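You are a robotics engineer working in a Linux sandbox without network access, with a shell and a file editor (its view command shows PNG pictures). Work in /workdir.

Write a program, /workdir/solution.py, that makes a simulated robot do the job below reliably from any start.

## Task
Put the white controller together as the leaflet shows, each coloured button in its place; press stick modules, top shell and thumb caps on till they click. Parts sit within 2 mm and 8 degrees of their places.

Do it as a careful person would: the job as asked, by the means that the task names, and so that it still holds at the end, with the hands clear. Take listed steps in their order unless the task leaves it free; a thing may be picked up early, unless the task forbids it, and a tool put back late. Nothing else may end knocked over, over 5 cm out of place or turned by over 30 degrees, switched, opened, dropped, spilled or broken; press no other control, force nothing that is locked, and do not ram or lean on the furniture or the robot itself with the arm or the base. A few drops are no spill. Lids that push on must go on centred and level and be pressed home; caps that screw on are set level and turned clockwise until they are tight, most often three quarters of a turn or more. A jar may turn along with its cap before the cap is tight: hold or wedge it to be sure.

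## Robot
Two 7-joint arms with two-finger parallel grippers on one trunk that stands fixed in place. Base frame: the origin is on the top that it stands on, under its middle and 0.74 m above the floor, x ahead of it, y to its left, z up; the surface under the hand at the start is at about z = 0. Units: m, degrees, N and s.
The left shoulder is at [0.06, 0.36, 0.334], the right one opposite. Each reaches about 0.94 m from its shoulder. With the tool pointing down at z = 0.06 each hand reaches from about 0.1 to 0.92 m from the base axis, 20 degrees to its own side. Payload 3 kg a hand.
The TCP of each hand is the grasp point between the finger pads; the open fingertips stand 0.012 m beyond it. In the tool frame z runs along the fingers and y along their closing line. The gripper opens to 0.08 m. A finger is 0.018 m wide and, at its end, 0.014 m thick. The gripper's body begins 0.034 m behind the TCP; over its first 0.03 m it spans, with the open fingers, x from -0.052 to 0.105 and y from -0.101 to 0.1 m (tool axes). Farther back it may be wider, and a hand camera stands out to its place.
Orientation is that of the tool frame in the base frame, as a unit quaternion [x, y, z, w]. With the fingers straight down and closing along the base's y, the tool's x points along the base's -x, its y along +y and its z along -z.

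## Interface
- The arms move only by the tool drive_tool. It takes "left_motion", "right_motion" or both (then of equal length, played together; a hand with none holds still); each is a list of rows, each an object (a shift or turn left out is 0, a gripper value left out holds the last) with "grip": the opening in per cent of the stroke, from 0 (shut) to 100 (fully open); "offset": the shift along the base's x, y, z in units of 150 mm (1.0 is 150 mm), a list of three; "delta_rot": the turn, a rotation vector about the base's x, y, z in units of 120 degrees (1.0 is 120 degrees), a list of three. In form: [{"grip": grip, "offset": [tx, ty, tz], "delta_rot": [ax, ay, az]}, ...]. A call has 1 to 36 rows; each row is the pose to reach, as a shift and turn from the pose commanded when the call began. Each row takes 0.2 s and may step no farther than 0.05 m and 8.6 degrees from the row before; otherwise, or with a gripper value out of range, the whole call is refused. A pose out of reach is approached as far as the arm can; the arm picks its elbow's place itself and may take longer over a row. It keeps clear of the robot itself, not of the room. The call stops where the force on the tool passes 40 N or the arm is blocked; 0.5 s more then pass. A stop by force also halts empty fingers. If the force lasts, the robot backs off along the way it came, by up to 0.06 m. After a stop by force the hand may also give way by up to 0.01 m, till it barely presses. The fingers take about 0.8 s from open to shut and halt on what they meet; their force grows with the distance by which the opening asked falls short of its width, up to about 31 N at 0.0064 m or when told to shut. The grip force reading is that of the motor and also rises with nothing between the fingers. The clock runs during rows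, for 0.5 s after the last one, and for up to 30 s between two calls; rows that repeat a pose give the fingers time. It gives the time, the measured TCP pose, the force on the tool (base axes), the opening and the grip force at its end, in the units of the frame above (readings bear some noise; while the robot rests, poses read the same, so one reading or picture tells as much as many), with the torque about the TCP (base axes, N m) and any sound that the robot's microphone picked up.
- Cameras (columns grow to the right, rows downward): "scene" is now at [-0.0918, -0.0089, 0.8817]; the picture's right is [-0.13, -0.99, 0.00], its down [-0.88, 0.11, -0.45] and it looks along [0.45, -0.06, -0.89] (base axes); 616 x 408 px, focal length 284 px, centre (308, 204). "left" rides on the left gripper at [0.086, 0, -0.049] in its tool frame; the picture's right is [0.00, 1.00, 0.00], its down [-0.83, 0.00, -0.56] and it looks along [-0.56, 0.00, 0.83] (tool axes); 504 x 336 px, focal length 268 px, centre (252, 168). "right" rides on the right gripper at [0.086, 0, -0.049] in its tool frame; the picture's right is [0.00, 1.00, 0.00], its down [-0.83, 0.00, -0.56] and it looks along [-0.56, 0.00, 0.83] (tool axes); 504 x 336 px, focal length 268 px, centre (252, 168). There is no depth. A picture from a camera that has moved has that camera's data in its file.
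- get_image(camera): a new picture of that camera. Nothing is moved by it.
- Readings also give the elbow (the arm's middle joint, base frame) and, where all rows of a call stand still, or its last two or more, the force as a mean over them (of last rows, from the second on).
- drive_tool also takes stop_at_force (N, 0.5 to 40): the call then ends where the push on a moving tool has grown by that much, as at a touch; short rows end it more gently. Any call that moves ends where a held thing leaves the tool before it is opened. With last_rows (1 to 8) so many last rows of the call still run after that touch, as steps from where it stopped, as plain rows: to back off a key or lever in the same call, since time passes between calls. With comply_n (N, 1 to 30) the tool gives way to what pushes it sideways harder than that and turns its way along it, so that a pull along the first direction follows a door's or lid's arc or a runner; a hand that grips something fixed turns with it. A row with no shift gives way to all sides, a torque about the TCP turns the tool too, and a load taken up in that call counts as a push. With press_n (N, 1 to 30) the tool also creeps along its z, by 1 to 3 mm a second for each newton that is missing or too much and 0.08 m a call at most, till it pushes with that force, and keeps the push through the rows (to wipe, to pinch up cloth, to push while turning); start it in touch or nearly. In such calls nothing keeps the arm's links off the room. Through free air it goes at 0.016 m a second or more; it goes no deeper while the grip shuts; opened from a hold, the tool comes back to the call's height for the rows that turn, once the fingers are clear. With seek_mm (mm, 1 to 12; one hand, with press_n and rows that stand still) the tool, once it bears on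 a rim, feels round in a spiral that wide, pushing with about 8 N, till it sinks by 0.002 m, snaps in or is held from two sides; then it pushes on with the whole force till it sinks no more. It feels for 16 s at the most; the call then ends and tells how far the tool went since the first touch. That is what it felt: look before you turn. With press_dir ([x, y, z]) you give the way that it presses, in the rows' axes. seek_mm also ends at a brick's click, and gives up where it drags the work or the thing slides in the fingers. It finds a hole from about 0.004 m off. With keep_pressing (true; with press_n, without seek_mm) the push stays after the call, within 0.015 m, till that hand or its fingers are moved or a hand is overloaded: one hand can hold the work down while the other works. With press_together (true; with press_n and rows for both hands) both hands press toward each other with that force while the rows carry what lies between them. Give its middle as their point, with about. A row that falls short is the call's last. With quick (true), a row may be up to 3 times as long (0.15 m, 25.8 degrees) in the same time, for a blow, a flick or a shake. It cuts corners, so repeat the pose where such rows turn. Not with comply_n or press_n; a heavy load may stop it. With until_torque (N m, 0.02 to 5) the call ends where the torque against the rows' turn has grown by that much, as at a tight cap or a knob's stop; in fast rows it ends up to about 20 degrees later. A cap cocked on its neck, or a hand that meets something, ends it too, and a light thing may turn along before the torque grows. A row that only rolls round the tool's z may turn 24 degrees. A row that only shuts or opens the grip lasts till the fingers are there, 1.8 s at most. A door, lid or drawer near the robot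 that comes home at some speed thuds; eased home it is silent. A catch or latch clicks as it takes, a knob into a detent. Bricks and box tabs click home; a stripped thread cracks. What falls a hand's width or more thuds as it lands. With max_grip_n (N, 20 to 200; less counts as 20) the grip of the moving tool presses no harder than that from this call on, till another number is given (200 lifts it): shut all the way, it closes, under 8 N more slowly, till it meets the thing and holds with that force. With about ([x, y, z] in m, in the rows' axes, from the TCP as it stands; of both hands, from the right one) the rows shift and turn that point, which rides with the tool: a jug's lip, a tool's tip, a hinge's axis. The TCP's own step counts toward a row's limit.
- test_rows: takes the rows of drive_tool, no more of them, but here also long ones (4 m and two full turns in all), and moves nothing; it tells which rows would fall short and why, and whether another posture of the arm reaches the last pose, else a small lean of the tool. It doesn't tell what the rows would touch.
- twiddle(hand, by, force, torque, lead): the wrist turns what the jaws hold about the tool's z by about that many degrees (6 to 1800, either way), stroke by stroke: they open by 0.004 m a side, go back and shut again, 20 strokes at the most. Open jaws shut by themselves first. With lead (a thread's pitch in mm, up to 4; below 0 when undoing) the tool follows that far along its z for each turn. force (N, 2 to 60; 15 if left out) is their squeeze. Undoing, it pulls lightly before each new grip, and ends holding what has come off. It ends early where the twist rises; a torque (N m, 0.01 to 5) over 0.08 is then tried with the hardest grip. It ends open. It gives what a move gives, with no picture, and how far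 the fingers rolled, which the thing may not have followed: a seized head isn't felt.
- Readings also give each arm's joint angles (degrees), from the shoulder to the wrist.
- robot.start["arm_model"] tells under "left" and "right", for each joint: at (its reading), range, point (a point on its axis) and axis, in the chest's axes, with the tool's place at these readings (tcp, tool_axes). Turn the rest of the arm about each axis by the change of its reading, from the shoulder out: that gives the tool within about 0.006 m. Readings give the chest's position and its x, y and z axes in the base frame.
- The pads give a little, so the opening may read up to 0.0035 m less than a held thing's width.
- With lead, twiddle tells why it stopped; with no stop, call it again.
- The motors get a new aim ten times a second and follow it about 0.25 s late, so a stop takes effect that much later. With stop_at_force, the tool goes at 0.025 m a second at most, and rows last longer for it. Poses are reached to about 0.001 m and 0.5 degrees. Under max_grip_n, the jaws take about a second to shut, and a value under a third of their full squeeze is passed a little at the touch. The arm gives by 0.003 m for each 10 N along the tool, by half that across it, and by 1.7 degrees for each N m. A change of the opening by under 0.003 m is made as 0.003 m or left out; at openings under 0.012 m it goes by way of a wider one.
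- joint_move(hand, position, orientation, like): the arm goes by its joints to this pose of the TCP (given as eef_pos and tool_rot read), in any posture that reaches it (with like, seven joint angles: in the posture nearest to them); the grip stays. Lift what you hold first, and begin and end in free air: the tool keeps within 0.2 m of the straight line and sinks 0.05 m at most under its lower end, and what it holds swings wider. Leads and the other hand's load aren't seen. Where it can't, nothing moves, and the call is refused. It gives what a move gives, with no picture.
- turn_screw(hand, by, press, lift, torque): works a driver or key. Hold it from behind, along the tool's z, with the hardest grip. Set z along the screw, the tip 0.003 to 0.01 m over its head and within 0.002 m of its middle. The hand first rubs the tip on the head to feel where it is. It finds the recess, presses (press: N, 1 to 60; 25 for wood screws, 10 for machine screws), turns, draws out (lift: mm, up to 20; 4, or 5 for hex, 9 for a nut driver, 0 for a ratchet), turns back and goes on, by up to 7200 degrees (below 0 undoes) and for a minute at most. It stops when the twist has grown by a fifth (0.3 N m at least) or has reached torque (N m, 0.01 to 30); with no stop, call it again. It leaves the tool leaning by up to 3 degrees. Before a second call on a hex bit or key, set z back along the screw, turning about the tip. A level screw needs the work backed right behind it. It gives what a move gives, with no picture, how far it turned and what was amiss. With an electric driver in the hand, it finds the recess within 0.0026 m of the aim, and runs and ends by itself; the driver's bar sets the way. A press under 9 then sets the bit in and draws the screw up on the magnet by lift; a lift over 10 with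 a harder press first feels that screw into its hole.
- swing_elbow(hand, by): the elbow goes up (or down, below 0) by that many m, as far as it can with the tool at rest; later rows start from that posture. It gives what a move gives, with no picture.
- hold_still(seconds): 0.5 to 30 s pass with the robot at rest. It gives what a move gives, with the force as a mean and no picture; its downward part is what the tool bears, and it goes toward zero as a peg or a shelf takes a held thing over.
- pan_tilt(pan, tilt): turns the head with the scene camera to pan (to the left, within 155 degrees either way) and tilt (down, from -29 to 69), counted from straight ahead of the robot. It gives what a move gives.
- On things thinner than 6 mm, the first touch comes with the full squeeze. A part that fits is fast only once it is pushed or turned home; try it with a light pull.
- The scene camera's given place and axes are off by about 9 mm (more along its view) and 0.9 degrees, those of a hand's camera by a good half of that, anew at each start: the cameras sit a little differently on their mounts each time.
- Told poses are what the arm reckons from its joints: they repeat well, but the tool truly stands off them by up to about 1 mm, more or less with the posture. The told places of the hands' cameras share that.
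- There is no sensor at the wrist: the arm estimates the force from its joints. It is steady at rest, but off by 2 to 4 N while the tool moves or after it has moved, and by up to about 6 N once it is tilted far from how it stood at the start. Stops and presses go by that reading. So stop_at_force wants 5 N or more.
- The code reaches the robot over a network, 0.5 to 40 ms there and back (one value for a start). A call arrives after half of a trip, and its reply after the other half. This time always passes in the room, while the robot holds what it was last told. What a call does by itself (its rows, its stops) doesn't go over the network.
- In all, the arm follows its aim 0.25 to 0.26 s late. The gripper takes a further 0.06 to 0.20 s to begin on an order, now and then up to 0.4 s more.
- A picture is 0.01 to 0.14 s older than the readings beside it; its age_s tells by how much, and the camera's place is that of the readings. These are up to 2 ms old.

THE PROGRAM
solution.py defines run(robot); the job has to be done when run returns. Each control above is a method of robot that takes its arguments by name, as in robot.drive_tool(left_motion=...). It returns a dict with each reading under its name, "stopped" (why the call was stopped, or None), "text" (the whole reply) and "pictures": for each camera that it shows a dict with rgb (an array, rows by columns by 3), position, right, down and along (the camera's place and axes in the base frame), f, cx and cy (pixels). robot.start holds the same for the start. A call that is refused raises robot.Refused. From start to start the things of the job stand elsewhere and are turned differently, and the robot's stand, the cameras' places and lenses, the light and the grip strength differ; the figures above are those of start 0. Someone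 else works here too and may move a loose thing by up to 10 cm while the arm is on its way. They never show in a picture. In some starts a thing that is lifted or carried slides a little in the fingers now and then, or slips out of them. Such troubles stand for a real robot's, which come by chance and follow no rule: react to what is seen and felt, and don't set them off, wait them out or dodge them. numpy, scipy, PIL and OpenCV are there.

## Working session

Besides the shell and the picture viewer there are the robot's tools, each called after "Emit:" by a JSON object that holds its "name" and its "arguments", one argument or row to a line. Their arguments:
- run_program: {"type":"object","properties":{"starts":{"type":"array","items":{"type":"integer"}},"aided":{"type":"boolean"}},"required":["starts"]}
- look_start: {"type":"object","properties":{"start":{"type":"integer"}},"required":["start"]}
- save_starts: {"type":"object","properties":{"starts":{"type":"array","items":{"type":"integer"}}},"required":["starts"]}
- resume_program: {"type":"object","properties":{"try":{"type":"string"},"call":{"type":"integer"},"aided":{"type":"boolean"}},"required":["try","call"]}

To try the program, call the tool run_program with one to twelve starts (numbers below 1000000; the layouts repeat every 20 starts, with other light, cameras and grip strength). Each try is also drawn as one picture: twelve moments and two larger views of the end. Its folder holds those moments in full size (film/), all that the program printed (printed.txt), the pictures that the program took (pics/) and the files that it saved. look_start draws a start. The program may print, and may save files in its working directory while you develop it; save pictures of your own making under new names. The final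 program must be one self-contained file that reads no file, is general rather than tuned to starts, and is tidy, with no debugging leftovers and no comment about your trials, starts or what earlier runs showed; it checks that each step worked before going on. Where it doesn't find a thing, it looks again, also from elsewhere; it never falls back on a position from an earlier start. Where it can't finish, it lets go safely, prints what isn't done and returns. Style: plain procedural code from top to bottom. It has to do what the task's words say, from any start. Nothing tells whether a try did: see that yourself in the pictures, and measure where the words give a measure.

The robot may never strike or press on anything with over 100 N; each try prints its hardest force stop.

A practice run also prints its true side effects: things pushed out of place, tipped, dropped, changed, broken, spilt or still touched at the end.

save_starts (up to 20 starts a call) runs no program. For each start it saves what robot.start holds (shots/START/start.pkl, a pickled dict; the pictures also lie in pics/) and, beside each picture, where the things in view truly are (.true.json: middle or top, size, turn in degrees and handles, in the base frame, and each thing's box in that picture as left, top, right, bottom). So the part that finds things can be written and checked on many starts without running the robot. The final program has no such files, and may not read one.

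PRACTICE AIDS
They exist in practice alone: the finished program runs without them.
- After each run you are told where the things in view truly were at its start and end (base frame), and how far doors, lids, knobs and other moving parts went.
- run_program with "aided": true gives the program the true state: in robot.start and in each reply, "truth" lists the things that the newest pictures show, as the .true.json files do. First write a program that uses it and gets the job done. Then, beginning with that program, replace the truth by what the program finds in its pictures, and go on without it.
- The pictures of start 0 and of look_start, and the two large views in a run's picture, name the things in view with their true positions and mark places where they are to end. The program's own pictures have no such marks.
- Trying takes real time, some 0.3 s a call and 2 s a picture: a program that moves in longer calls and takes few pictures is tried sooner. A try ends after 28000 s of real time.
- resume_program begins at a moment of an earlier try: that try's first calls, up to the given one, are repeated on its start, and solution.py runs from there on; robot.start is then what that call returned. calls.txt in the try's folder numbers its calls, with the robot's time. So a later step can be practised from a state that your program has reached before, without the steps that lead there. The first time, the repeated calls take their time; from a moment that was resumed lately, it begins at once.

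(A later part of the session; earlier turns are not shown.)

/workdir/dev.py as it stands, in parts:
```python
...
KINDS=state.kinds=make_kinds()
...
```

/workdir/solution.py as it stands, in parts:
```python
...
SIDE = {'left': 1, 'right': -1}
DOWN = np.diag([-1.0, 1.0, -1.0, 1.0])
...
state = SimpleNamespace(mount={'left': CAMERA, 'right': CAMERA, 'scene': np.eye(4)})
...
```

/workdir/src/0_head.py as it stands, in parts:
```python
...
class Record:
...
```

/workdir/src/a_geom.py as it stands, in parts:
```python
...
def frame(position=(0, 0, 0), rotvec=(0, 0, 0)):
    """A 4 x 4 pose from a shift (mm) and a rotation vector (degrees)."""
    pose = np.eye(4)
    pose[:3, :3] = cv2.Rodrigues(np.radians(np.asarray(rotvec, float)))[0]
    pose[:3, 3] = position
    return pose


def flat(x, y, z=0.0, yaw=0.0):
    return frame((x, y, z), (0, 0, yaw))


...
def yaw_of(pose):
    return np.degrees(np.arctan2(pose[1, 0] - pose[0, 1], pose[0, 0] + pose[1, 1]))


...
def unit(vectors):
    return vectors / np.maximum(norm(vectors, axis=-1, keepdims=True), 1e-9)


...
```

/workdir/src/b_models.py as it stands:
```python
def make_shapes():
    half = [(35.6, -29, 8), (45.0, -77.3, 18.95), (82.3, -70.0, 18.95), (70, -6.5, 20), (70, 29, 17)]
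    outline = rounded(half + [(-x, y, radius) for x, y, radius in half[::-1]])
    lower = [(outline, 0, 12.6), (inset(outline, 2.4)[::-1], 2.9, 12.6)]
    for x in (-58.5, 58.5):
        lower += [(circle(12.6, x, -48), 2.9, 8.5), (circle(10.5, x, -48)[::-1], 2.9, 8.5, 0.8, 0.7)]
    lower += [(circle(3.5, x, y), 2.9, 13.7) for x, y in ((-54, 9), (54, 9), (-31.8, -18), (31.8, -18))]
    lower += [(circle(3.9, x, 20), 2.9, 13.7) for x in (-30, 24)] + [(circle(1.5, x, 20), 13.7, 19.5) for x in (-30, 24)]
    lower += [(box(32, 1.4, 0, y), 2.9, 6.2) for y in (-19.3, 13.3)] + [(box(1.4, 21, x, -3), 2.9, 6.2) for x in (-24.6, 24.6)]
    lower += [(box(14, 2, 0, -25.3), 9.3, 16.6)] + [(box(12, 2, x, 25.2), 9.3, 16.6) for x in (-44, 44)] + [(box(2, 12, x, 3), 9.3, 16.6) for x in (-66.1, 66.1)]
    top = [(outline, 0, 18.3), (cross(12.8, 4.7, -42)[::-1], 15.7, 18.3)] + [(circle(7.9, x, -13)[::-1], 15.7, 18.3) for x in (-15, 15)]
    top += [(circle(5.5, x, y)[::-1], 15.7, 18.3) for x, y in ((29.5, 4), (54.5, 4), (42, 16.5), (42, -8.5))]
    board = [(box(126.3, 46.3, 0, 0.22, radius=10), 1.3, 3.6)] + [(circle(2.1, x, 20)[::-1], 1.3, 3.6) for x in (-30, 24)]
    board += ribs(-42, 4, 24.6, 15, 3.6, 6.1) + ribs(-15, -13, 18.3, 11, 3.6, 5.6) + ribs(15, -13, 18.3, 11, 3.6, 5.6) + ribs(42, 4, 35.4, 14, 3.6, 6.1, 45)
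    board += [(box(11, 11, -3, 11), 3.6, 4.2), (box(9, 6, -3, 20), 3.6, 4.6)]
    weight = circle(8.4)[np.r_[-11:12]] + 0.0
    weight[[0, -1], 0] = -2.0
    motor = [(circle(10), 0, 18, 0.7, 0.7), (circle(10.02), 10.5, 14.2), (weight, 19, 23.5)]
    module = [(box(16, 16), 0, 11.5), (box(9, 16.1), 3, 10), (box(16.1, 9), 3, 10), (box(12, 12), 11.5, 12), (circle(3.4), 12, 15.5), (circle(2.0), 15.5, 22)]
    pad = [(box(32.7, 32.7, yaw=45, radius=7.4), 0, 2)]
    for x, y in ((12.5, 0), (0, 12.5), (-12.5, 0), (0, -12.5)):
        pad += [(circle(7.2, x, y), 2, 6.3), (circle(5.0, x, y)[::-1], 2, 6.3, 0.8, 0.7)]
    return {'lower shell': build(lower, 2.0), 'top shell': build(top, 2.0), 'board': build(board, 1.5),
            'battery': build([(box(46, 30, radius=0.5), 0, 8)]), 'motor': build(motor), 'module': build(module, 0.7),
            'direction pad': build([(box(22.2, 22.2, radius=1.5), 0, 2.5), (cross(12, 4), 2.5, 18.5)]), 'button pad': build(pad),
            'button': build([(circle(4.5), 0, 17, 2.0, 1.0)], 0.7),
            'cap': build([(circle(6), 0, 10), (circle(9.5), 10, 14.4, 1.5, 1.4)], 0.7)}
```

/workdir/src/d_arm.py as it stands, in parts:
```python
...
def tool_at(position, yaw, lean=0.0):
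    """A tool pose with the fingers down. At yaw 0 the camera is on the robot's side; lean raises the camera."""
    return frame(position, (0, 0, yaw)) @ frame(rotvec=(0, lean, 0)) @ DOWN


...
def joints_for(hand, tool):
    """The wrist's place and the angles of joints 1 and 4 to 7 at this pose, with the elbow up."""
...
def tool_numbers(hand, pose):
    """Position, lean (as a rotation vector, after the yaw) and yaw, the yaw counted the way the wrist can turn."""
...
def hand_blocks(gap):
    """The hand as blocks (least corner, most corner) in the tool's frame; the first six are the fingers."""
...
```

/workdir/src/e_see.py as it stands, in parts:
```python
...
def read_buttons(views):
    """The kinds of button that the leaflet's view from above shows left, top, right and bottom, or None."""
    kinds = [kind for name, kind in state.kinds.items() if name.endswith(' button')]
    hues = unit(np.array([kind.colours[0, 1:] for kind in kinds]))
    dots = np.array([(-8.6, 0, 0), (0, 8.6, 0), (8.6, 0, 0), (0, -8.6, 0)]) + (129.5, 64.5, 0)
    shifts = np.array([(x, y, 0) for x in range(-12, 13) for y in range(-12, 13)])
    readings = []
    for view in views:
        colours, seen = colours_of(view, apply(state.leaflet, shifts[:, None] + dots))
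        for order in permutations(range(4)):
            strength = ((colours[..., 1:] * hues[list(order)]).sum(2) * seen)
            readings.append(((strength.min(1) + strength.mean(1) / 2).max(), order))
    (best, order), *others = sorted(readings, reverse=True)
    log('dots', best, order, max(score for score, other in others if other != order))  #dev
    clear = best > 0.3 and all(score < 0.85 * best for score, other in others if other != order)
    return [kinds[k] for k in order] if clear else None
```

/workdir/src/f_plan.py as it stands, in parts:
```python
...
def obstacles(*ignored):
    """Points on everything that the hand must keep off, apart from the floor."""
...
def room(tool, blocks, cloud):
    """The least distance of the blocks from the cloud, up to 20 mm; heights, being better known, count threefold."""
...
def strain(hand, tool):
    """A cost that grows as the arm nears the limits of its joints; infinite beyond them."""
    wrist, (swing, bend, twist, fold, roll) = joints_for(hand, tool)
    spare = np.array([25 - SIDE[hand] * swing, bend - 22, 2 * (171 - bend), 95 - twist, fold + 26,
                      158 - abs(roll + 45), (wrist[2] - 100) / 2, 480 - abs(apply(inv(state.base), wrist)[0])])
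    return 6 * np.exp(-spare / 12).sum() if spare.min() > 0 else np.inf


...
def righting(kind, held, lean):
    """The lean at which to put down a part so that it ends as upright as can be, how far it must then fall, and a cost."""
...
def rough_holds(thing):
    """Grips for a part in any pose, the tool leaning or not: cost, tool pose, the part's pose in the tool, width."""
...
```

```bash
    return width - 8 if width > 18 else 0.0


def holding(hand):
    return opening(hand) > squeeze_for(state.load.width) + 1.5


def grasp(plan):
    """Take the part and lift it a little. True if it is in the hand."""
    hand, thing = plan.hand, plan.thing
    state.inspected = None
    above = frame((0, 0, 5)) @ plan.tool
    if norm(rotvec_of(inv(state.aim[hand]) @ plan.tool)) > 8 or norm((state.aim[hand] - plan.tool)[:2, 3]) > 4:
        travel(hand, frame((0, 0, 30)) @ plan.tool, plan.gap)
    move(hand, frame((0, 0, state.aim[hand][2, 3] - plan.tool[2, 3])) @ plan.tool, grip=plan.gap, rest=1)
    if move(hand, above, step=5, stop_at_force=8):
        settle(hand, above, 0.5)
        shift(hand, z=-5, step=2, stop_at_force=8)
    miss = inv(plan.tool) @ tool_pose(hand)
    if norm(miss[:3, 3]) < 2.5:
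        drive(hand, [state.aim[hand]] * 2, squeeze_for(plan.width))
        thing.width, thing.held = plan.width, frame(-miss[:3, 3] * [1, 0, 1]) @ plan.held
        state.load = thing
        if holding(hand) and opening(hand) < plan.width + 2:
            shift(hand, z=10, step=4)
            return True
    log('  GRASP FAILED', miss[:3, 3], opening(hand))  #dev
    state.failed.append((hand, plan.tool))
    let_go(hand, plan.gap)
    return False


def let_go(hand, gap):
    drive(hand, [state.aim[hand]] * 2, gap)
    state.load = None
    shift(hand, z=12, step=4)


def fit_held(views):
    """Measure how the part sits in the fingers. False if it is not recognised there."""
    thing = state.load

    def fitted(start, spread, reaches):
        def placed(values, view):
            return inv(state.mount[view.camera]) @ nudged(start, values, thing.kind.shape.middle)

        values, match = fit_edges(thing.kind.shape, views, placed, spread, reaches)
        return match, nudged(start, values, thing.kind.shape.middle)

    firm = fitted(thing.held, [1, 0.5, 0.15, 0.3, 0.3, 1], (4, 3, 2, 1.5))
    starts = [(0, 0, 0)] if firm[0] > 0.5 else product((-3, 0, 3), (0, 3, 6), (-12, 0, 12))
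    slid = max((fitted(nudged(thing.held, np.array([x, 0, z, 0, pitch, 0])), [2, 0.5, 2, 1, 6, 1], (6, 4, 3, 2, 1.5))
                for x, z, pitch in starts), key=lambda fit: fit[0])
    log('  held firm %.2f' % firm[0], (firm[1] - thing.held)[:3, 3], rotvec_of(firm[1] @ inv(thing.held)), 'slid %.2f' % slid[0], (slid[1] - thing.held)[:3, 3], rotvec_of(slid[1] @ inv(thing.held)))  #dev
    match, held = slid if slid[0] > firm[0] + 0.06 else firm
    if match > 0.2:
        thing.held = held
    return match > 0.2


def put_down(hand):
    """Stand the held part at a free place."""
    thing = state.load
    for _ in range(3):
        tool = plan_put_down(hand, thing, thing.held, thing.width + 8, free_spots(thing), obstacles())[1]
        if tool is None or not holding(hand):
            break
        log('  put down', tool_numbers(hand, tool), 'tilt', tilt_of(tool @ thing.held))  #dev
        if travel(hand, frame((0, 0, 12)) @ tool):
            planned = thing.held
            state.robot.tag = 'put'  #dev
            fit_held([photo(hand)])
            if norm((thing.held - planned)[:3, 3]) < 2 and norm(rotvec_of(thing.held @ inv(planned))) < 5:
                break
    if holding(hand):
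        points = apply(state.aim[hand], np.vstack([apply(thing.held, thing.kind.shape.sparse), corners_of(hand_blocks(0))]))
        shift(hand, z=(floor_at(points) - points[:, 2]).max() + 0.2, step=2, stop_at_force=7)
    thing.pose = tool_pose(hand) @ thing.held
    if tilt_of(thing.pose) < 25:
        foot = apply(thing.pose, (0, 0, 0))
        thing.pose = flat(*foot[:2], floor_at(foot), yaw_of(thing.pose))
    let_go(hand, thing.width + 8)
    shift(hand, z=15)


def realign(carrier, views, *others):
    """Measure where the assembly is from one of its parts."""
    others = [thing for thing in state.things if thing.seated and thing is not carrier] + list(others)
    pose, match = fit_pose(carrier.kind.shape, views, carrier.pose, [1.5, 1.5, 0.3, 0, 0, 1], (5, 3, 2, 1.5), others)
    log('  carrier', carrier.kind.name, '%.2f' % match, (pose - carrier.pose)[:3, 3], '%.2f' % (yaw_of(pose) - yaw_of(carrier.pose)))  #dev
    if match > 0.2:
        change = pose @ inv(carrier.pose)
        state.base = change @ state.base
        for thing in state.things:
            if thing.seated:
                thing.pose = change @ thing.pose
    return match > 0.2


def press(hand, forces):
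    """Push down, harder each time, until there is a click."""
    clicks = state.clicks
    for force in forces:
        shift(hand, z=-3 - force / 3, step=1, stop_at_force=force)
        if state.clicks > clicks:
            return True
    return False


def insert(plan, seat):
    """Put the held part in its seat and let go. False if it is still in the hand or was lost."""
    hand, thing, kind = plan.hand, plan.thing, plan.thing.kind
    state.robot.tag = 'hover'  #dev
    views = two_views(hand, seat_pose(seat) @ plan.turn @ inv(thing.held), kind.entry + 12)
    for nudge in [(0, 0), (0, 0), (0.7, 0), (-0.7, 0), (0, 0.7), (0, -0.7), (0, 0)]:
        if not views or not holding(hand) or not fit_held(views) or not realign(seat.carrier(), views, thing):
            return False
        goal = seat_pose(seat) @ plan.turn @ inv(thing.held)
        if room(goal, hand_blocks(plan.width), obstacles()) < -0.5:
            return False
        above = frame((*nudge, kind.entry + 1.5)) @ goal
        move(hand, above, step=6, stop_at_force=8)
        settle(hand, above)
        say(hand, 'above', above)  #dev
        clicks = state.clicks
        shift(hand, z=-kind.entry - 4.5, step=0.8, stop_at_force=8)
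        say(hand, 'touch', goal)  #dev
        if tool_pose(hand)[2, 3] - goal[2, 3] < seat.proud:
            seat.clicked = state.clicks > clicks or kind.clicks and press(hand, (18, 26))
            thing.pose = seat_pose(seat) @ plan.turn
            let_go(hand, plan.width + 5)
            return True
        move(hand, frame((0, 0, kind.entry + 3)) @ goal, step=3, rest=2)
        state.robot.tag = 'retry'  #dev
        views = [photo(hand)]
    return False


def check_seated(hand, thing, seat, tool):
    """Look at the part in its seat; gives how far off it is, in the seat's axes: shifts and turns."""
    state.robot.tag = 'check'  #dev
    views = two_views(hand, tool, max(0, apply(thing.pose, thing.kind.shape.sparse)[:, 2].max() + 20 - tool[2, 3]), 60)
    if not views:
        return None
    if thing.kind.name != 'top shell':
        realign(seat.carrier(), views, thing)
    others = [other for other in state.things if other.seated]
    home = seat_pose(seat) @ flat(0, 0, 0, round(yaw_of(inv(seat_pose(seat)) @ thing.pose) / thing.kind.period) * thing.kind.period)
    fits = [fit_pose(thing.kind.shape, views, frame((0, 0, z)) @ home, [1.5, 1.5, 1.5, 4, 4, 3], (5, 3, 2, 1.5), others) for z in (0, 2.5)]
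    pose, match = max(fits, key=lambda fit: fit[1])
    off = inv(home) @ pose
    log('  CHECK', thing.kind.name, '%.2f' % match, off[:3, 3], rotvec_of(off), seat.clicked)  #dev
    thing.pose = pose
    return off if match > 0.25 else None


def press_home(hand, thing, seat, tool):
    """Push a part that is in place but has not clicked with the closed fingertips."""
    top = thing.kind.shape.points[:, 2].max()
    for x, y in seat.press_at:
        spot = apply(thing.pose, (x, y, top + 12))
        above = tool_at(spot + (0, 0, 12), tool_numbers(hand, tool)[6])
        if not seat.clicked and travel(hand, above, 0):
            shift(hand, z=-16, step=2, stop_at_force=8)
            seat.clicked = press(hand, (24, 33))
            shift(hand, z=12, step=4)


def install(seat):
    """Fetch a part of the seat's kind and put it in."""
    log('STEP', seat.kind.name, 't=%.0f' % state.reading['t'])  #dev
    searches = 0
    for _ in range(30):
        loose = [thing for thing in state.things if thing.kind is seat.kind and not thing.seated]
        thing = min(loose, key=lambda thing: norm(middle_of(thing) - seat_pose(seat)[:3, 3]) * (thing is not state.inspected), default=None)
        plan = thing and (plan_insertion(thing, seat) or plan_move(thing))
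        if plan: log('  plan', plan.hand, 'direct' if plan.turn is not None else 'move', tool_numbers(plan.hand, plan.tool), plan.gap)  #dev
        if plan and (state.inspected is not thing or plan.hand != state.hand):
            if inspect(plan):
                continue
        elif plan:
            if not grasp(plan):
                continue
            if plan.turn is not None and insert(plan, seat):
                tool = thing.pose @ inv(thing.held)
                off = check_seated(plan.hand, thing, seat, tool)
                if off is not None and seat.kind.clicks and not seat.clicked and norm(off[:2, 3]) < 1.5:
                    press_home(plan.hand, thing, seat, tool)
                    off = check_seated(plan.hand, thing, seat, tool)
                if off is not None and norm(off[:3, 3]) < 1.6 and tilt_of(off) < 5:
                    thing.seated, seat.filled = True, thing
                    return
                continue
            if holding(plan.hand):
                put_down(plan.hand)
                continue
            log('  LOST')  #dev
            let_go(plan.hand, plan.gap)
        searches += 1
        if searches > 5:
            break
        state.robot.tag = 'survey'  #dev
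        find_loose_parts(survey(searches))
    raise Stuck('the ' + seat.kind.name + ' could not be put in')
E
cat > src/h_job.py <<'E'
# ---------------------------------------------------------------- the job

def make_seats(buttons):
    """The seats in the order of the leaflet, each given in the frame of the part that carries it."""
    seats = []

    def add(name, x, y, z, on=None, seen_by=None, proud=1.6, press_at=((0, 0),)):
        seats.append(Seat(kind=state.kinds[name], pose=flat(x, y, z), parent=on, seen_by=seen_by or on, proud=proud,
                          press_at=press_at, filled=None, clicked=False))
        return seats[-1]

    add('battery', 0, -3, 2.9)
    add('motor', -58.5, -48, 2.9)
    add('motor', 58.5, -48, 2.9)
    board = add('board', 0, 0, 12.3, proud=2.5)
    modules = [add('module', x, -13, 3.5, board, proud=1.5) for x in (-15, 15)]
    add('direction pad', -42, 4, 3.5, board)
    pad = add('button pad', 42, 4, 3.5, board)
    for kind, (x, y) in zip(buttons, ((-12.5, 0), (0, 12.5), (12.5, 0), (0, -12.5))):
        add(kind.name, x, y, 2, pad, proud=2.2)
    top = add('top shell', 0, 0, 12.6, proud=3.6, press_at=((0, 14), (-58, -14), (60, -18)))
    for module in modules:
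        add('cap', 0, 0, 15.4, module, top, proud=4.2)
    return seats


def calibrate(hand):
    """Find how the hand's camera sits, and where exactly the lower shell is."""
    shell = state.things[0]
    for distance in (170, 200):
        state.robot.tag = 'cal'  #dev
        views = [look(hand, apply(shell.pose, (0, -13, 8)), -yaw * SIDE[hand], lean, distance)
                 for yaw, lean in ((-30, 0), (10, 30), (90, 0), (135, 30), (180, 0))]
        pose, match = fit_mount(hand, shell.kind.shape, views, shell.pose)
        log('cal', hand, pose[:3, 3], yaw_of(pose), match)  #dev
        if match > 0.3:
            state.base = shell.pose = flat(*pose[:3, 3], yaw_of(pose))
            return
    raise Stuck('the lower shell could not be measured')


def read_leaflet():
    """Find the leaflet, and read from it where each button goes."""
    for distance in (400, 340, 460):
        state.robot.tag = 'leaflet'  #dev
        views = [look('left', apply(state.base, (0, 255, 170)), yaw, -25, distance) for yaw in (-25, 5)]
        leaflet, match = find_leaflet(views)
        log('leaflet', leaflet[:3, 3], match)  #dev
        if match > 0.3:
            state.leaflet = leaflet
            buttons = read_buttons(views + [look('left', apply(leaflet, (129.5, 64.5, 0)), -15, -5, 220)])
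            if buttons:
                return buttons
    raise Stuck('the leaflet could not be read')


def look_over():
    """Find the lower shell, the leaflet and the parts."""
    for hand in SIDE:
        shift(hand, z=max(0, 330 - state.aim[hand][2, 3]))
    state.hand = 'right'
    park('left')
    for variant in range(4):
        state.robot.tag = 'survey'  #dev
        views = survey(variant)
        by_hand = [[view for view in views if view.camera == hand] for hand in SIDE]
        for own in by_hand:
            balance_white(own)
        shells = [thing for own in by_hand for thing in find_parts(own, [state.kinds['lower shell']], [])]
        log('shells', [(thing.pose[:3, 3], yaw_of(thing.pose), thing.score) for thing in shells])  #dev
        if shells:
            break
    else:
        raise Stuck('the lower shell was not found')
    shell = max(shells, key=lambda thing: thing.score)
    state.base, state.things = shell.pose, [Record(kind=shell.kind, pose=shell.pose, seated=True)]
    calibrate('left')
    state.seats = make_seats(read_leaflet())
    calibrate('right')
    for own in by_hand:
        balance_white(own)
    find_loose_parts(views)


def run(robot):
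    robot = Recorder(robot)  #dev
    state.robot, state.reading, state.kinds = robot, robot.start, make_kinds()
    state.aim = {hand: tool_pose(hand) for hand in SIDE}
    state.base = flat(340, 0, 7, -90)
    try:
        look_over()
        for seat in state.seats:
            install(seat)
    except (Stuck, robot.Refused) as reason:
        left = [seat.kind.name for seat in state.seats if not seat.filled]
        print('Not finished:', reason, '- still to be put in:', ', '.join(left) or 'everything')
        log('STUCK', reason)  #dev
        if state.load:
            put_down(state.hand)
    finally:  #dev
        robot.dump()  #dev
    park(state.hand)
E
python - <<'E'
import re
s=open('/workdir/src/h_job.py').read()
s=s.replace("Seat(kind","Record(kind")
open('/workdir/src/h_job.py','w').write(s)
s=open('/workdir/src/f_plan.py').read()
s=s.replace('''    return (seat.on.pose if seat.on else state.base) @ seat.pose
''','''    """Where the seat is; what carries it is taken to stand upright at its own seat's height."""
    if seat.parent is None:
        return state.base @ seat.pose
    carrier = seat.parent.filled.pose
    ideal = seat_pose(seat.parent)
    turn = wrap(yaw_of(carrier) - yaw_of(ideal), seat.parent.kind.period)
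    return flat(*carrier[:2, 3], ideal[2, 3], yaw_of(ideal) + turn) @ seat.pose


def carrier_of(seat):
    """The part by which the seat's place is measured."""
    return seat.seen_by.filled if seat.seen_by else state.things[0]
''')
open('/workdir/src/f_plan.py','w').write(s)
s=open('/workdir/src/g_act.py').read()
s=s.replace("seat.carrier()","carrier_of(seat)")
open('/workdir/src/g_act.py','w').write(s)
s=open('/workdir/src/0_head.py').read()
s=s.replace("load=None, clicks=0)","seats=[], failed=[], hand=None, load=None, inspected=None, clicks=0)").replace("count, ","")
open('/workdir/src/0_head.py','w').write(s)
s=open('/workdir/rec.py').read()
a=s.index('def say')
s=s[:a]+'''def say(h, what, goal):
    r = state.reading
    extra = {k[:24]: str(v)[:70 if k != 'stopped' else 12] for k, v in r.items() if not any(k.startswith(a) for a in ('left_', 'right_', 'chest', 'head', 'text', 'pictures', 'truth', 'right joints', 'left joints', 'stops so', 'arm_model')) and k != 't' and v is not None}
    T = tool_pose(h)
    log('      #%d' % state.robot.n, h[0], what, T[:3, 3].round(1), 'err', (T - goal)[:3, 3].round(1), 'F', r[h + '_contact_force'], 'gap %.1f' % opening(h), np.round(r[h + '_joint angles']).astype(int), extra or '')
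'''
s=s.replace("mount={k: v.copy() for k, v in state.mount.items()},","mount={k: v.copy() for k, v in state.mount.items()}, white=dict(state.white), base=state.base.copy(), leaflet=state.leaflet,\n                    things=[(t.kind.name, t.pose.copy(), t.seated, t.held.copy() if t is state.load else None) for t in state.things],")
open('/workdir/rec.py','w').write(s)
s=open('/workdir/dev.py').read()
s=s.replace("KINDS=make_kinds()","KINDS=state.kinds=make_kinds()\ndef log(*a): print(*a)").replace("for _ in range(k.count)","for _ in range(2 if k.name in('motor','module','cap') else 1)")
open('/workdir/dev.py','w').write(s)
E
cat > mk.sh <<'E'
#!/bin/bash
# usage: mk.sh [final | experiment.py] -> solution.py
cd /workdir
if [ "$1" = final ]; then (for f in src/[0a-y]_*.py; do cat $f; echo; echo; done) | grep -v '#dev$' | python -c "import sys;print(sys.stdin.read().rstrip())" > solution.py
else (for f in src/[0a-y]_*.py; do cat $f; echo; echo; done; cat rec.py $1) > solution.py; fi
python -c "import ast;ast.parse(open('solution.py').read())"
E
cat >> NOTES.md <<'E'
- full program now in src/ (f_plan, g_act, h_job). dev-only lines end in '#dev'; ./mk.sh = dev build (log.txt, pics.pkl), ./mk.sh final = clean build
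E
cat > t3.py <<'E'
from dev import *
import sys
for s in map(int,sys.argv[1:]):
    P,V=prepared(s); L=[mkview(p) for p in P if p['name'] in('leaflet','dots')]
    state.leaflet,m=find_leaflet(L[:2]); b=read_buttons(L); print(s,[k.name for k in b]); state.seats=make_seats(b)
    state.things=[Record(kind=KINDS['lower shell'],pose=state.base,seated=True)]
    lg=log; log=lambda *a:None; find_loose_parts(V); log=lg
    state.hand='right'; state.aim={h:tool_at((400,0,100),45) for h in SIDE}
    for seat in state.seats:
        thing=[t for t in state.things if t.kind is seat.kind and not t.seated][0]; out='  %-13s %s t%.0f'%(seat.kind.name,middle_of(thing)[:2].round(),tilt_of(thing.pose))
        for k in range(4):
            t0=time.time(); plan=plan_insertion(thing,seat) or plan_move(thing)
            if not plan: out+=' NO PLAN'; break
            n=tool_numbers(plan.hand,plan.tool); state.hand=plan.hand
            out+=' | %s yaw %.0f lean %.0f room %.1f'%(plan.hand[0],n[6],n[4],room(plan.tool,hand_blocks(plan.gap),obstacles(thing)))
            if plan.turn is not None:
                T=seat_pose(seat)@plan.turn@inv(plan.held); out+=' -> yaw %.0f room %.1f held %s %.0fs'%(tool_numbers(plan.hand,T)[6],room(T,hand_blocks(plan.width+5),obstacles(thing)),plan.held[:3,3].round(1)[[0,2]],time.time()-t0); state.aim[plan.hand]=T; break
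            T=plan_put_down(plan.hand,thing,plan.held,plan.gap,free_spots(thing),obstacles(thing))[1]; n=tool_numbers(plan.hand,T); state.aim[plan.hand]=T
            thing.pose=T@plan.held; out+=' => %s yaw %.0f lean %.0f tilt %.0f fall %.1f %.0fs'%(n[:2].round(),n[6],n[4],tilt_of(thing.pose),righting(thing.kind,plan.held,0)[2],time.time()-t0)
            if tilt_of(thing.pose)<25: thing.pose=flat(*thing.pose[:2,3],state.base[2,3],yaw_of(thing.pose))
        print(out,flush=True); thing.pose=seat_pose(seat); thing.seated=True; seat.filled=thing
E
(python t3.py 24 > tmp/a.txt 2>&1 & python t3.py 35 > tmp/b.txt 2>&1; wait); cat tmp/a.txt tmp/b.txt
```

```text
dots 0.9531371599612046 (0, 1, 2, 3) 0.9198184559140439
Traceback (most recent call last):
  File "/workdir/t3.py", line 5, in <module>
    state.leaflet,m=find_leaflet(L[:2]); b=read_buttons(L); print(s,[k.name for k in b]); state.seats=make_seats(b)
                                                                                     ^
TypeError: 'NoneType' object is not iterable
dots 0.918505652994887 (0, 1, 2, 3) 0.8854031728663778
Traceback (most recent call last):
  File "/workdir/t3.py", line 5, in <module>
    state.leaflet,m=find_leaflet(L[:2]); b=read_buttons(L); print(s,[k.name for k in b]); state.seats=make_seats(b)
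                                                                                     ^
TypeError: 'NoneType' object is not iterable
```

```bash
cd /workdir && python - <<'E'
s=open('/workdir/src/e_see.py').read()
s=s.replace('''            strength = ((colours[..., 1:] * hues[list(order)]).sum(2) * seen)
''','''            alike = np.exp(8 * ((unit(colours[..., 1:]) * hues[list(order)]).sum(2) - 1))
            strength = norm(colours[..., 1:], axis=2) * alike * seen
''')
open('/workdir/src/e_see.py','w').write(s)
E
(python t3.py 24 > tmp/a.txt 2>&1 & python t3.py 35 > tmp/b.txt 2>&1; wait); cat tmp/a.txt tmp/b.txt
```

```text
dots 0.9226072736677795 (0, 1, 2, 3) 0.3720144438137609
24 ['teal button', 'yellow button', 'purple button', 'orange button']
  found motor [499.58 -18.38   9.  ] tilt 90 score 0.72
  found button pad [ 362.2  -224.99   10.73] tilt 0 score 0.70
  found battery [393.14 -96.25  11.11] tilt 0 score 0.70
  found top shell [397.9  210.66  16.95] tilt 0 score 0.68
  found orange button [483.81 234.41  15.66] tilt 0 score 0.68
  found yellow button [399.9  -39.94  15.36] tilt 0 score 0.66
  found teal button [430.93  85.82  15.3 ] tilt 0 score 0.66
  found purple button [ 338.74 -138.04   15.66] tilt 0 score 0.63
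  found motor [439.77  -6.7   18.72] tilt 0 score 0.63
  found board [258.41 148.33  10.26] tilt 0 score 0.62
  found cap [ 271.01 -114.64   14.07] tilt 0 score 0.60
  found direction pad [ 484.67 -192.25   12.19] tilt 26 score 0.58
  found cap [ 278.29 -175.8    14.32] tilt 0 score 0.57
  found module [320.48 -75.85  14.75] tilt 91 score 0.55
  found module [ 312.52 -149.79   17.91] tilt 0 score 0.48
  battery       [393. -96.] t0 | r yaw 53 lean 0 room 20.0 -> yaw -0 room 2.1 held [ 0. 16.] 0s
  motor         [500. -18.] t90 | r yaw -9 lean -10 room 6.7 => [ 434. -112.] yaw 30 lean -10 tilt 90 fall 0.0 2s | r yaw 30 lean 0 room 18.3 => [ 434. -112.] yaw 30 lean 0 tilt 90 fall 0.0 2s | r yaw 30 lean 0 room 18.3 => [ 434. -112.] yaw 30 lean 0 tilt 90 fall 0.0 1s | r yaw 30 lean 0 room 18.3 => [ 434. -112.] yaw 30 lean 0 tilt 90 fall 0.0 1s
  motor         [440.  -7.] t0 | r yaw 34 lean 0 room 20.0 -> yaw 105 room 3.9 held [ 0. 23.] 1s
  board         [258. 148.] t0 NO PLAN
  module        [320. -76.] t91 | r yaw 7 lean -20 room 5.9 => [ 401. -143.] yaw 60 lean 50 tilt 21 fall 0.4 3s | r yaw 60 lean 0 room 20.0 -> yaw 90 room 11.4 held [ 0. 18.] 0s
  module        [ 313. -150.] t0 | l yaw -181 lean 0 room 12.5 -> yaw -90 room 9.8 held [ 0. 18.] 0s
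  direction pad [ 485. -192.] t26 | l yaw -2 lean 0 room 5.4 => [ 417. -151.] yaw -120 lean -26 tilt 0 fall 0.0 1s | l yaw -120 lean 0 room 20.0 -> yaw -90 room 7.1 held [ 0. 18.] 0s
  button pad    [ 362. -225.] t0 | l yaw -62 lean 0 room 9.6 -> yaw -90 room 4.9 held [ 0. 15.] 0s
  teal button   [431.  86.] t0 | l yaw -45 lean 0 room 20.0 -> yaw -45 room 7.6 held [ 3.5 19. ] 2s
  yellow button [400. -40.] t0 | l yaw -46 lean 0 room 20.0 -> yaw -45 room 6.7 held [-0. 19.] 2s
  purple button [ 339. -138.] t0 | l yaw -45 lean 0 room 20.0 -> yaw -120 room 7.7 held [ 3.5 19. ] 1s
  orange button [484. 234.] t0 | l yaw -15 lean 0 room 15.7 -> yaw -0 room 1.5 held [-3.5 22. ] 2s
  top shell     [398. 211.] t0 | l yaw -89 lean 0 room 20.0 -> yaw -90 room 7.9 held [-0. 18.] 0s
  cap           [ 271. -115.] t0 | l yaw -90 lean 0 room 20.0 -> yaw -90 room 10.1 held [ 0. 18.] 1s
  cap           [ 278. -176.] t0 | l yaw -90 lean 0 room 20.0 -> yaw -75 room 9.3 held [ 0. 18.] 1s
dots 0.8944943150730874 (0, 1, 2, 3) 0.348617096913479
35 ['teal button', 'yellow button', 'purple button', 'orange button']
  found top shell [397.01 208.99  16.63] tilt 0 score 0.79
  found teal button [420.27 -28.5   16.26] tilt 0 score 0.79
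  found board [295.56 231.53  10.06] tilt 0 score 0.77
  found purple button [404.44 -58.27  16.29] tilt 0 score 0.75
  found battery [422.31  81.37  11.56] tilt 0 score 0.73
  found button pad [ 236.37 -208.1    11.68] tilt 0 score 0.70
  found direction pad [ 436.79 -299.95    8.64] tilt 0 score 0.68
  found yellow button [ 373.38 -144.09   15.92] tilt 0 score 0.65
  found cap [ 270.04 -141.3    14.75] tilt 0 score 0.64
  found module [ 312.73 -150.22   18.49] tilt 0 score 0.62
  found module [327.89 -87.27  15.92] tilt 91 score 0.60
  found orange button [482.21  13.81   3.91] tilt 90 score 0.59
  found motor [440.29 -96.26  19.91] tilt 0 score 0.58
  found cap [ 256.83 -100.44   14.75] tilt 0 score 0.58
  found motor [394.1   24.46  19.43] tilt 0 score 0.46
  battery       [422.  81.] t0 | r yaw 134 lean 0 room 7.6 -> yaw 180 room 2.1 held [-0. 16.] 0s
  motor         [440. -96.] t0 | r yaw 181 lean 0 room 17.5 -> yaw 60 room 3.9 held [ 0. 23.] 1s
  motor         [394.  24.] t0 | r yaw -0 lean 0 room 14.9 -> yaw 165 room 3.9 held [ 0. 23.] 1s
  board         [296. 232.] t0 NO PLAN
  module        [ 313. -150.] t0 | l yaw -180 lean 0 room 20.0 -> yaw -180 room 10.3 held [ 0. 18.] 0s
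  module        [328. -87.] t91 | l yaw -127 lean -20 room 18.3 => [ 435. -197.] yaw -120 lean 50 tilt 21 fall 0.3 2s | l yaw -120 lean 0 room 20.0 -> yaw -90 room 9.8 held [ 0. 18.] 0s
  direction pad [ 437. -300.] t0 | l yaw -114 lean 0 room 20.0 -> yaw -90 room 7.3 held [ 0. 18.] 0s
  button pad    [ 236. -208.] t0 | l yaw -103 lean 0 room 10.5 -> yaw -90 room 4.8 held [ 0. 15.] 0s
  teal button   [420. -29.] t0 | l yaw -90 lean 0 room 12.7 -> yaw -45 room 7.6 held [ 3.5 19. ] 2s
  yellow button [ 373. -144.] t0 | l yaw -45 lean 0 room 20.0 -> yaw -45 room 6.7 held [-0. 19.] 2s
  purple button [404. -58.] t0 | l yaw -45 lean 0 room 20.0 -> yaw -120 room 7.7 held [ 3.5 19. ] 2s
  orange button [482.  14.] t90 | l yaw -3 lean 0 room 5.0 => [424. -99.] yaw -60 lean -0 tilt 90 fall 0.0 3s | l yaw -60 lean 0 room 20.0 => [419. -90.] yaw -60 lean 0 tilt 90 fall 0.0 0s | l yaw -60 lean 0 room 20.0 => [419. -90.] yaw -60 lean 0 tilt 90 fall 0.0 0s | l yaw -60 lean 0 room 20.0 => [419. -90.] yaw -60 lean 0 tilt 90 fall 0.0 0s
  top shell     [397. 209.] t0 | l yaw -90 lean 0 room 20.0 -> yaw -90 room 7.9 held [-0. 18.] 0s
  cap           [ 270. -141.] t0 | l yaw -90 lean 0 room 20.0 -> yaw -90 room 10.1 held [ 0. 18.] 1s
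  cap           [ 257. -100.] t0 | l yaw -90 lean 0 room 20.0 -> yaw -75 room 9.3 held [ 0. 18.] 1s
```

```bash
cd /workdir && sed -i 's/    board += \[(box(11, 11, -3, 11), 3.6, 4.2), (box(9, 6, -3, 20), 3.6, 4.6)\]/    board += [(box(11, 11, -3, 11), 3.6, 4.2), (box(9, 6, -3, 20), 3.6, 4.6), (box(60, 20), 0, 1.3)]/' src/b_models.py && cat > t2.py <<'E'
from dev import *
state.base=flat(338,30,7,-90); state.hand='right'; state.aim={h:tool_at((400,0,100),45) for h in SIDE}
for name,r in (('motor',10),('teal button',4.5),('module',8)):
    k=KINDS[name]; t=Record(kind=k,pose=flat(420,-100,7+r,30)@frame(rotvec=(0,90,0))@frame(-k.shape.middle),seated=False); state.things=[t]
    H=sorted(rough_holds(t),key=lambda h:h[0]); print(name,len(H)); seen=set()
    for c,tool,held,w,lean in H:
        if (lean,round(yaw_of(tool@DOWN))) in seen: continue
        seen.add((lean,round(yaw_of(tool@DOWN))))
        if len(seen)<6: print('  %.1f'%c,lean,tool_numbers('right',tool),np.array(righting(k,held,lean)),held[:3,3],strain('right',tool),joints_for('right',tool)[1],room(tool,hand_blocks(30),obstacles(t)))
E
python t2.py
```

```text
motor 650
  5.0 -30 [421.08 -99.38  23.09  -0.   -30.     0.   210.  ] [ 3.23 50.    0.  ] [-8.21  0.   11.78] 0.700520431404702 [  34.74  123.6     2.37   54.83 -176.  ] 20.0
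  5.1 49 [421.08 -99.38  22.87  -0.    49.     0.    30.  ] [  2.48 -31.     0.17] [ 4.1   0.   13.66] 0.08435378975850075 [ 34.61 106.46   4.02  80.05   1.  ] 7.031998875286306
  6.7 -20 [421.08 -99.38  24.35  -0.   -20.     0.   210.  ] [ 5.23 50.    0.  ] [-9.7   0.   11.36] 0.7186227882277471 [  35.17  131.74    1.96   41.09 -176.  ] 20.0
  6.8 38 [ 419.35 -100.38   23.2    -0.     38.      0.     30.  ] [  4.67 -31.     0.  ] [ 4.85  0.   11.66] 0.06718582305818346 [ 35.   117.06   4.25  65.4    1.  ] 20.0
  31.4 -10 [ 415.89 -102.38   23.38   -0.    -10.      0.     30.  ] [ 30.05 -10.     0.  ] [8.   0.   5.07] 1.4066710395867688 [ 37.07 151.36   3.21  -5.48   4.  ] 20.0
teal button 192
  31.2 0 [ 419.13 -100.5    20.2     0.      0.      0.     30.  ] [30.  0.  0.] [7.5 0.  8.7] 0.4423484476030646 [ 35.57 145.56   1.43  10.61   7.  ] 20.0
  31.2 0 [ 419.13 -100.5    20.2     0.      0.      0.    210.  ] [30.  0.  0.] [-7.5 -0.   8.7] 0.9339836906038121 [  35.57  145.56    1.43   10.61 -173.  ] 20.0
  31.4 -10 [ 419.13 -100.5    21.58    0.    -10.      0.     30.  ] [ 30.05 -10.     0.  ] [9.14 0.   8.63] 1.3691324469734334 [ 36.99 150.6    3.13  -5.31   4.  ] 20.0
  31.4 -10 [ 419.13 -100.5    21.58   -0.    -10.      0.    210.  ] [ 30.05 -10.     0.  ] [-5.64 -0.   11.23] 0.7995999204863798 [  35.71  139.36    1.9    26.06 -176.  ] 20.0
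  31.7 12 [ 417.4  -101.5    21.81    0.     12.      0.     30.  ] [30.07 12.    0.  ] [ 3.24  0.   11.23] 0.14597815715774742 [ 35.63 138.36   1.91  28.84   4.  ] 20.0
module 564
  6.2 49 [422.38 -98.62  22.82  -0.    49.     0.    30.  ] [  2.47 -31.     0.  ] [ 3.12  0.   15.5 ] 0.084607931470711 [ 34.59 106.09   4.01  80.23   1.  ] 6.959306928691894
  6.2 -30 [420.65 -99.62  23.04  -0.   -30.     0.   210.  ] [ 3.51 50.    1.05] [-6.15 -0.   12.84] 0.7005944264426527 [  34.75  123.7     2.37   54.77 -176.  ] 20.0
  7.5 38 [ 418.92 -100.62   23.15   -0.     38.      0.     30.  ] [  4.85 -31.     0.83] [ 2.67  0.   12.42] 0.06721516461159358 [ 35.   117.17   4.26  65.34   1.  ] 20.0
  7.6 -20 [ 418.92 -100.62   22.5    -0.    -20.      0.    210.  ] [ 5.46 50.    0.94] [-6.6   0.   10.39] 0.7209835815392918 [  35.2   132.16    1.99   40.63 -176.  ] 20.0
  31.4 0 [ 413.72 -103.62   20.15    0.      0.      0.     30.  ] [30.  0.  0.] [3.75 0.   5.15] 0.4755945977633824 [ 35.67 146.68   1.33   9.96   7.  ] 20.0
```

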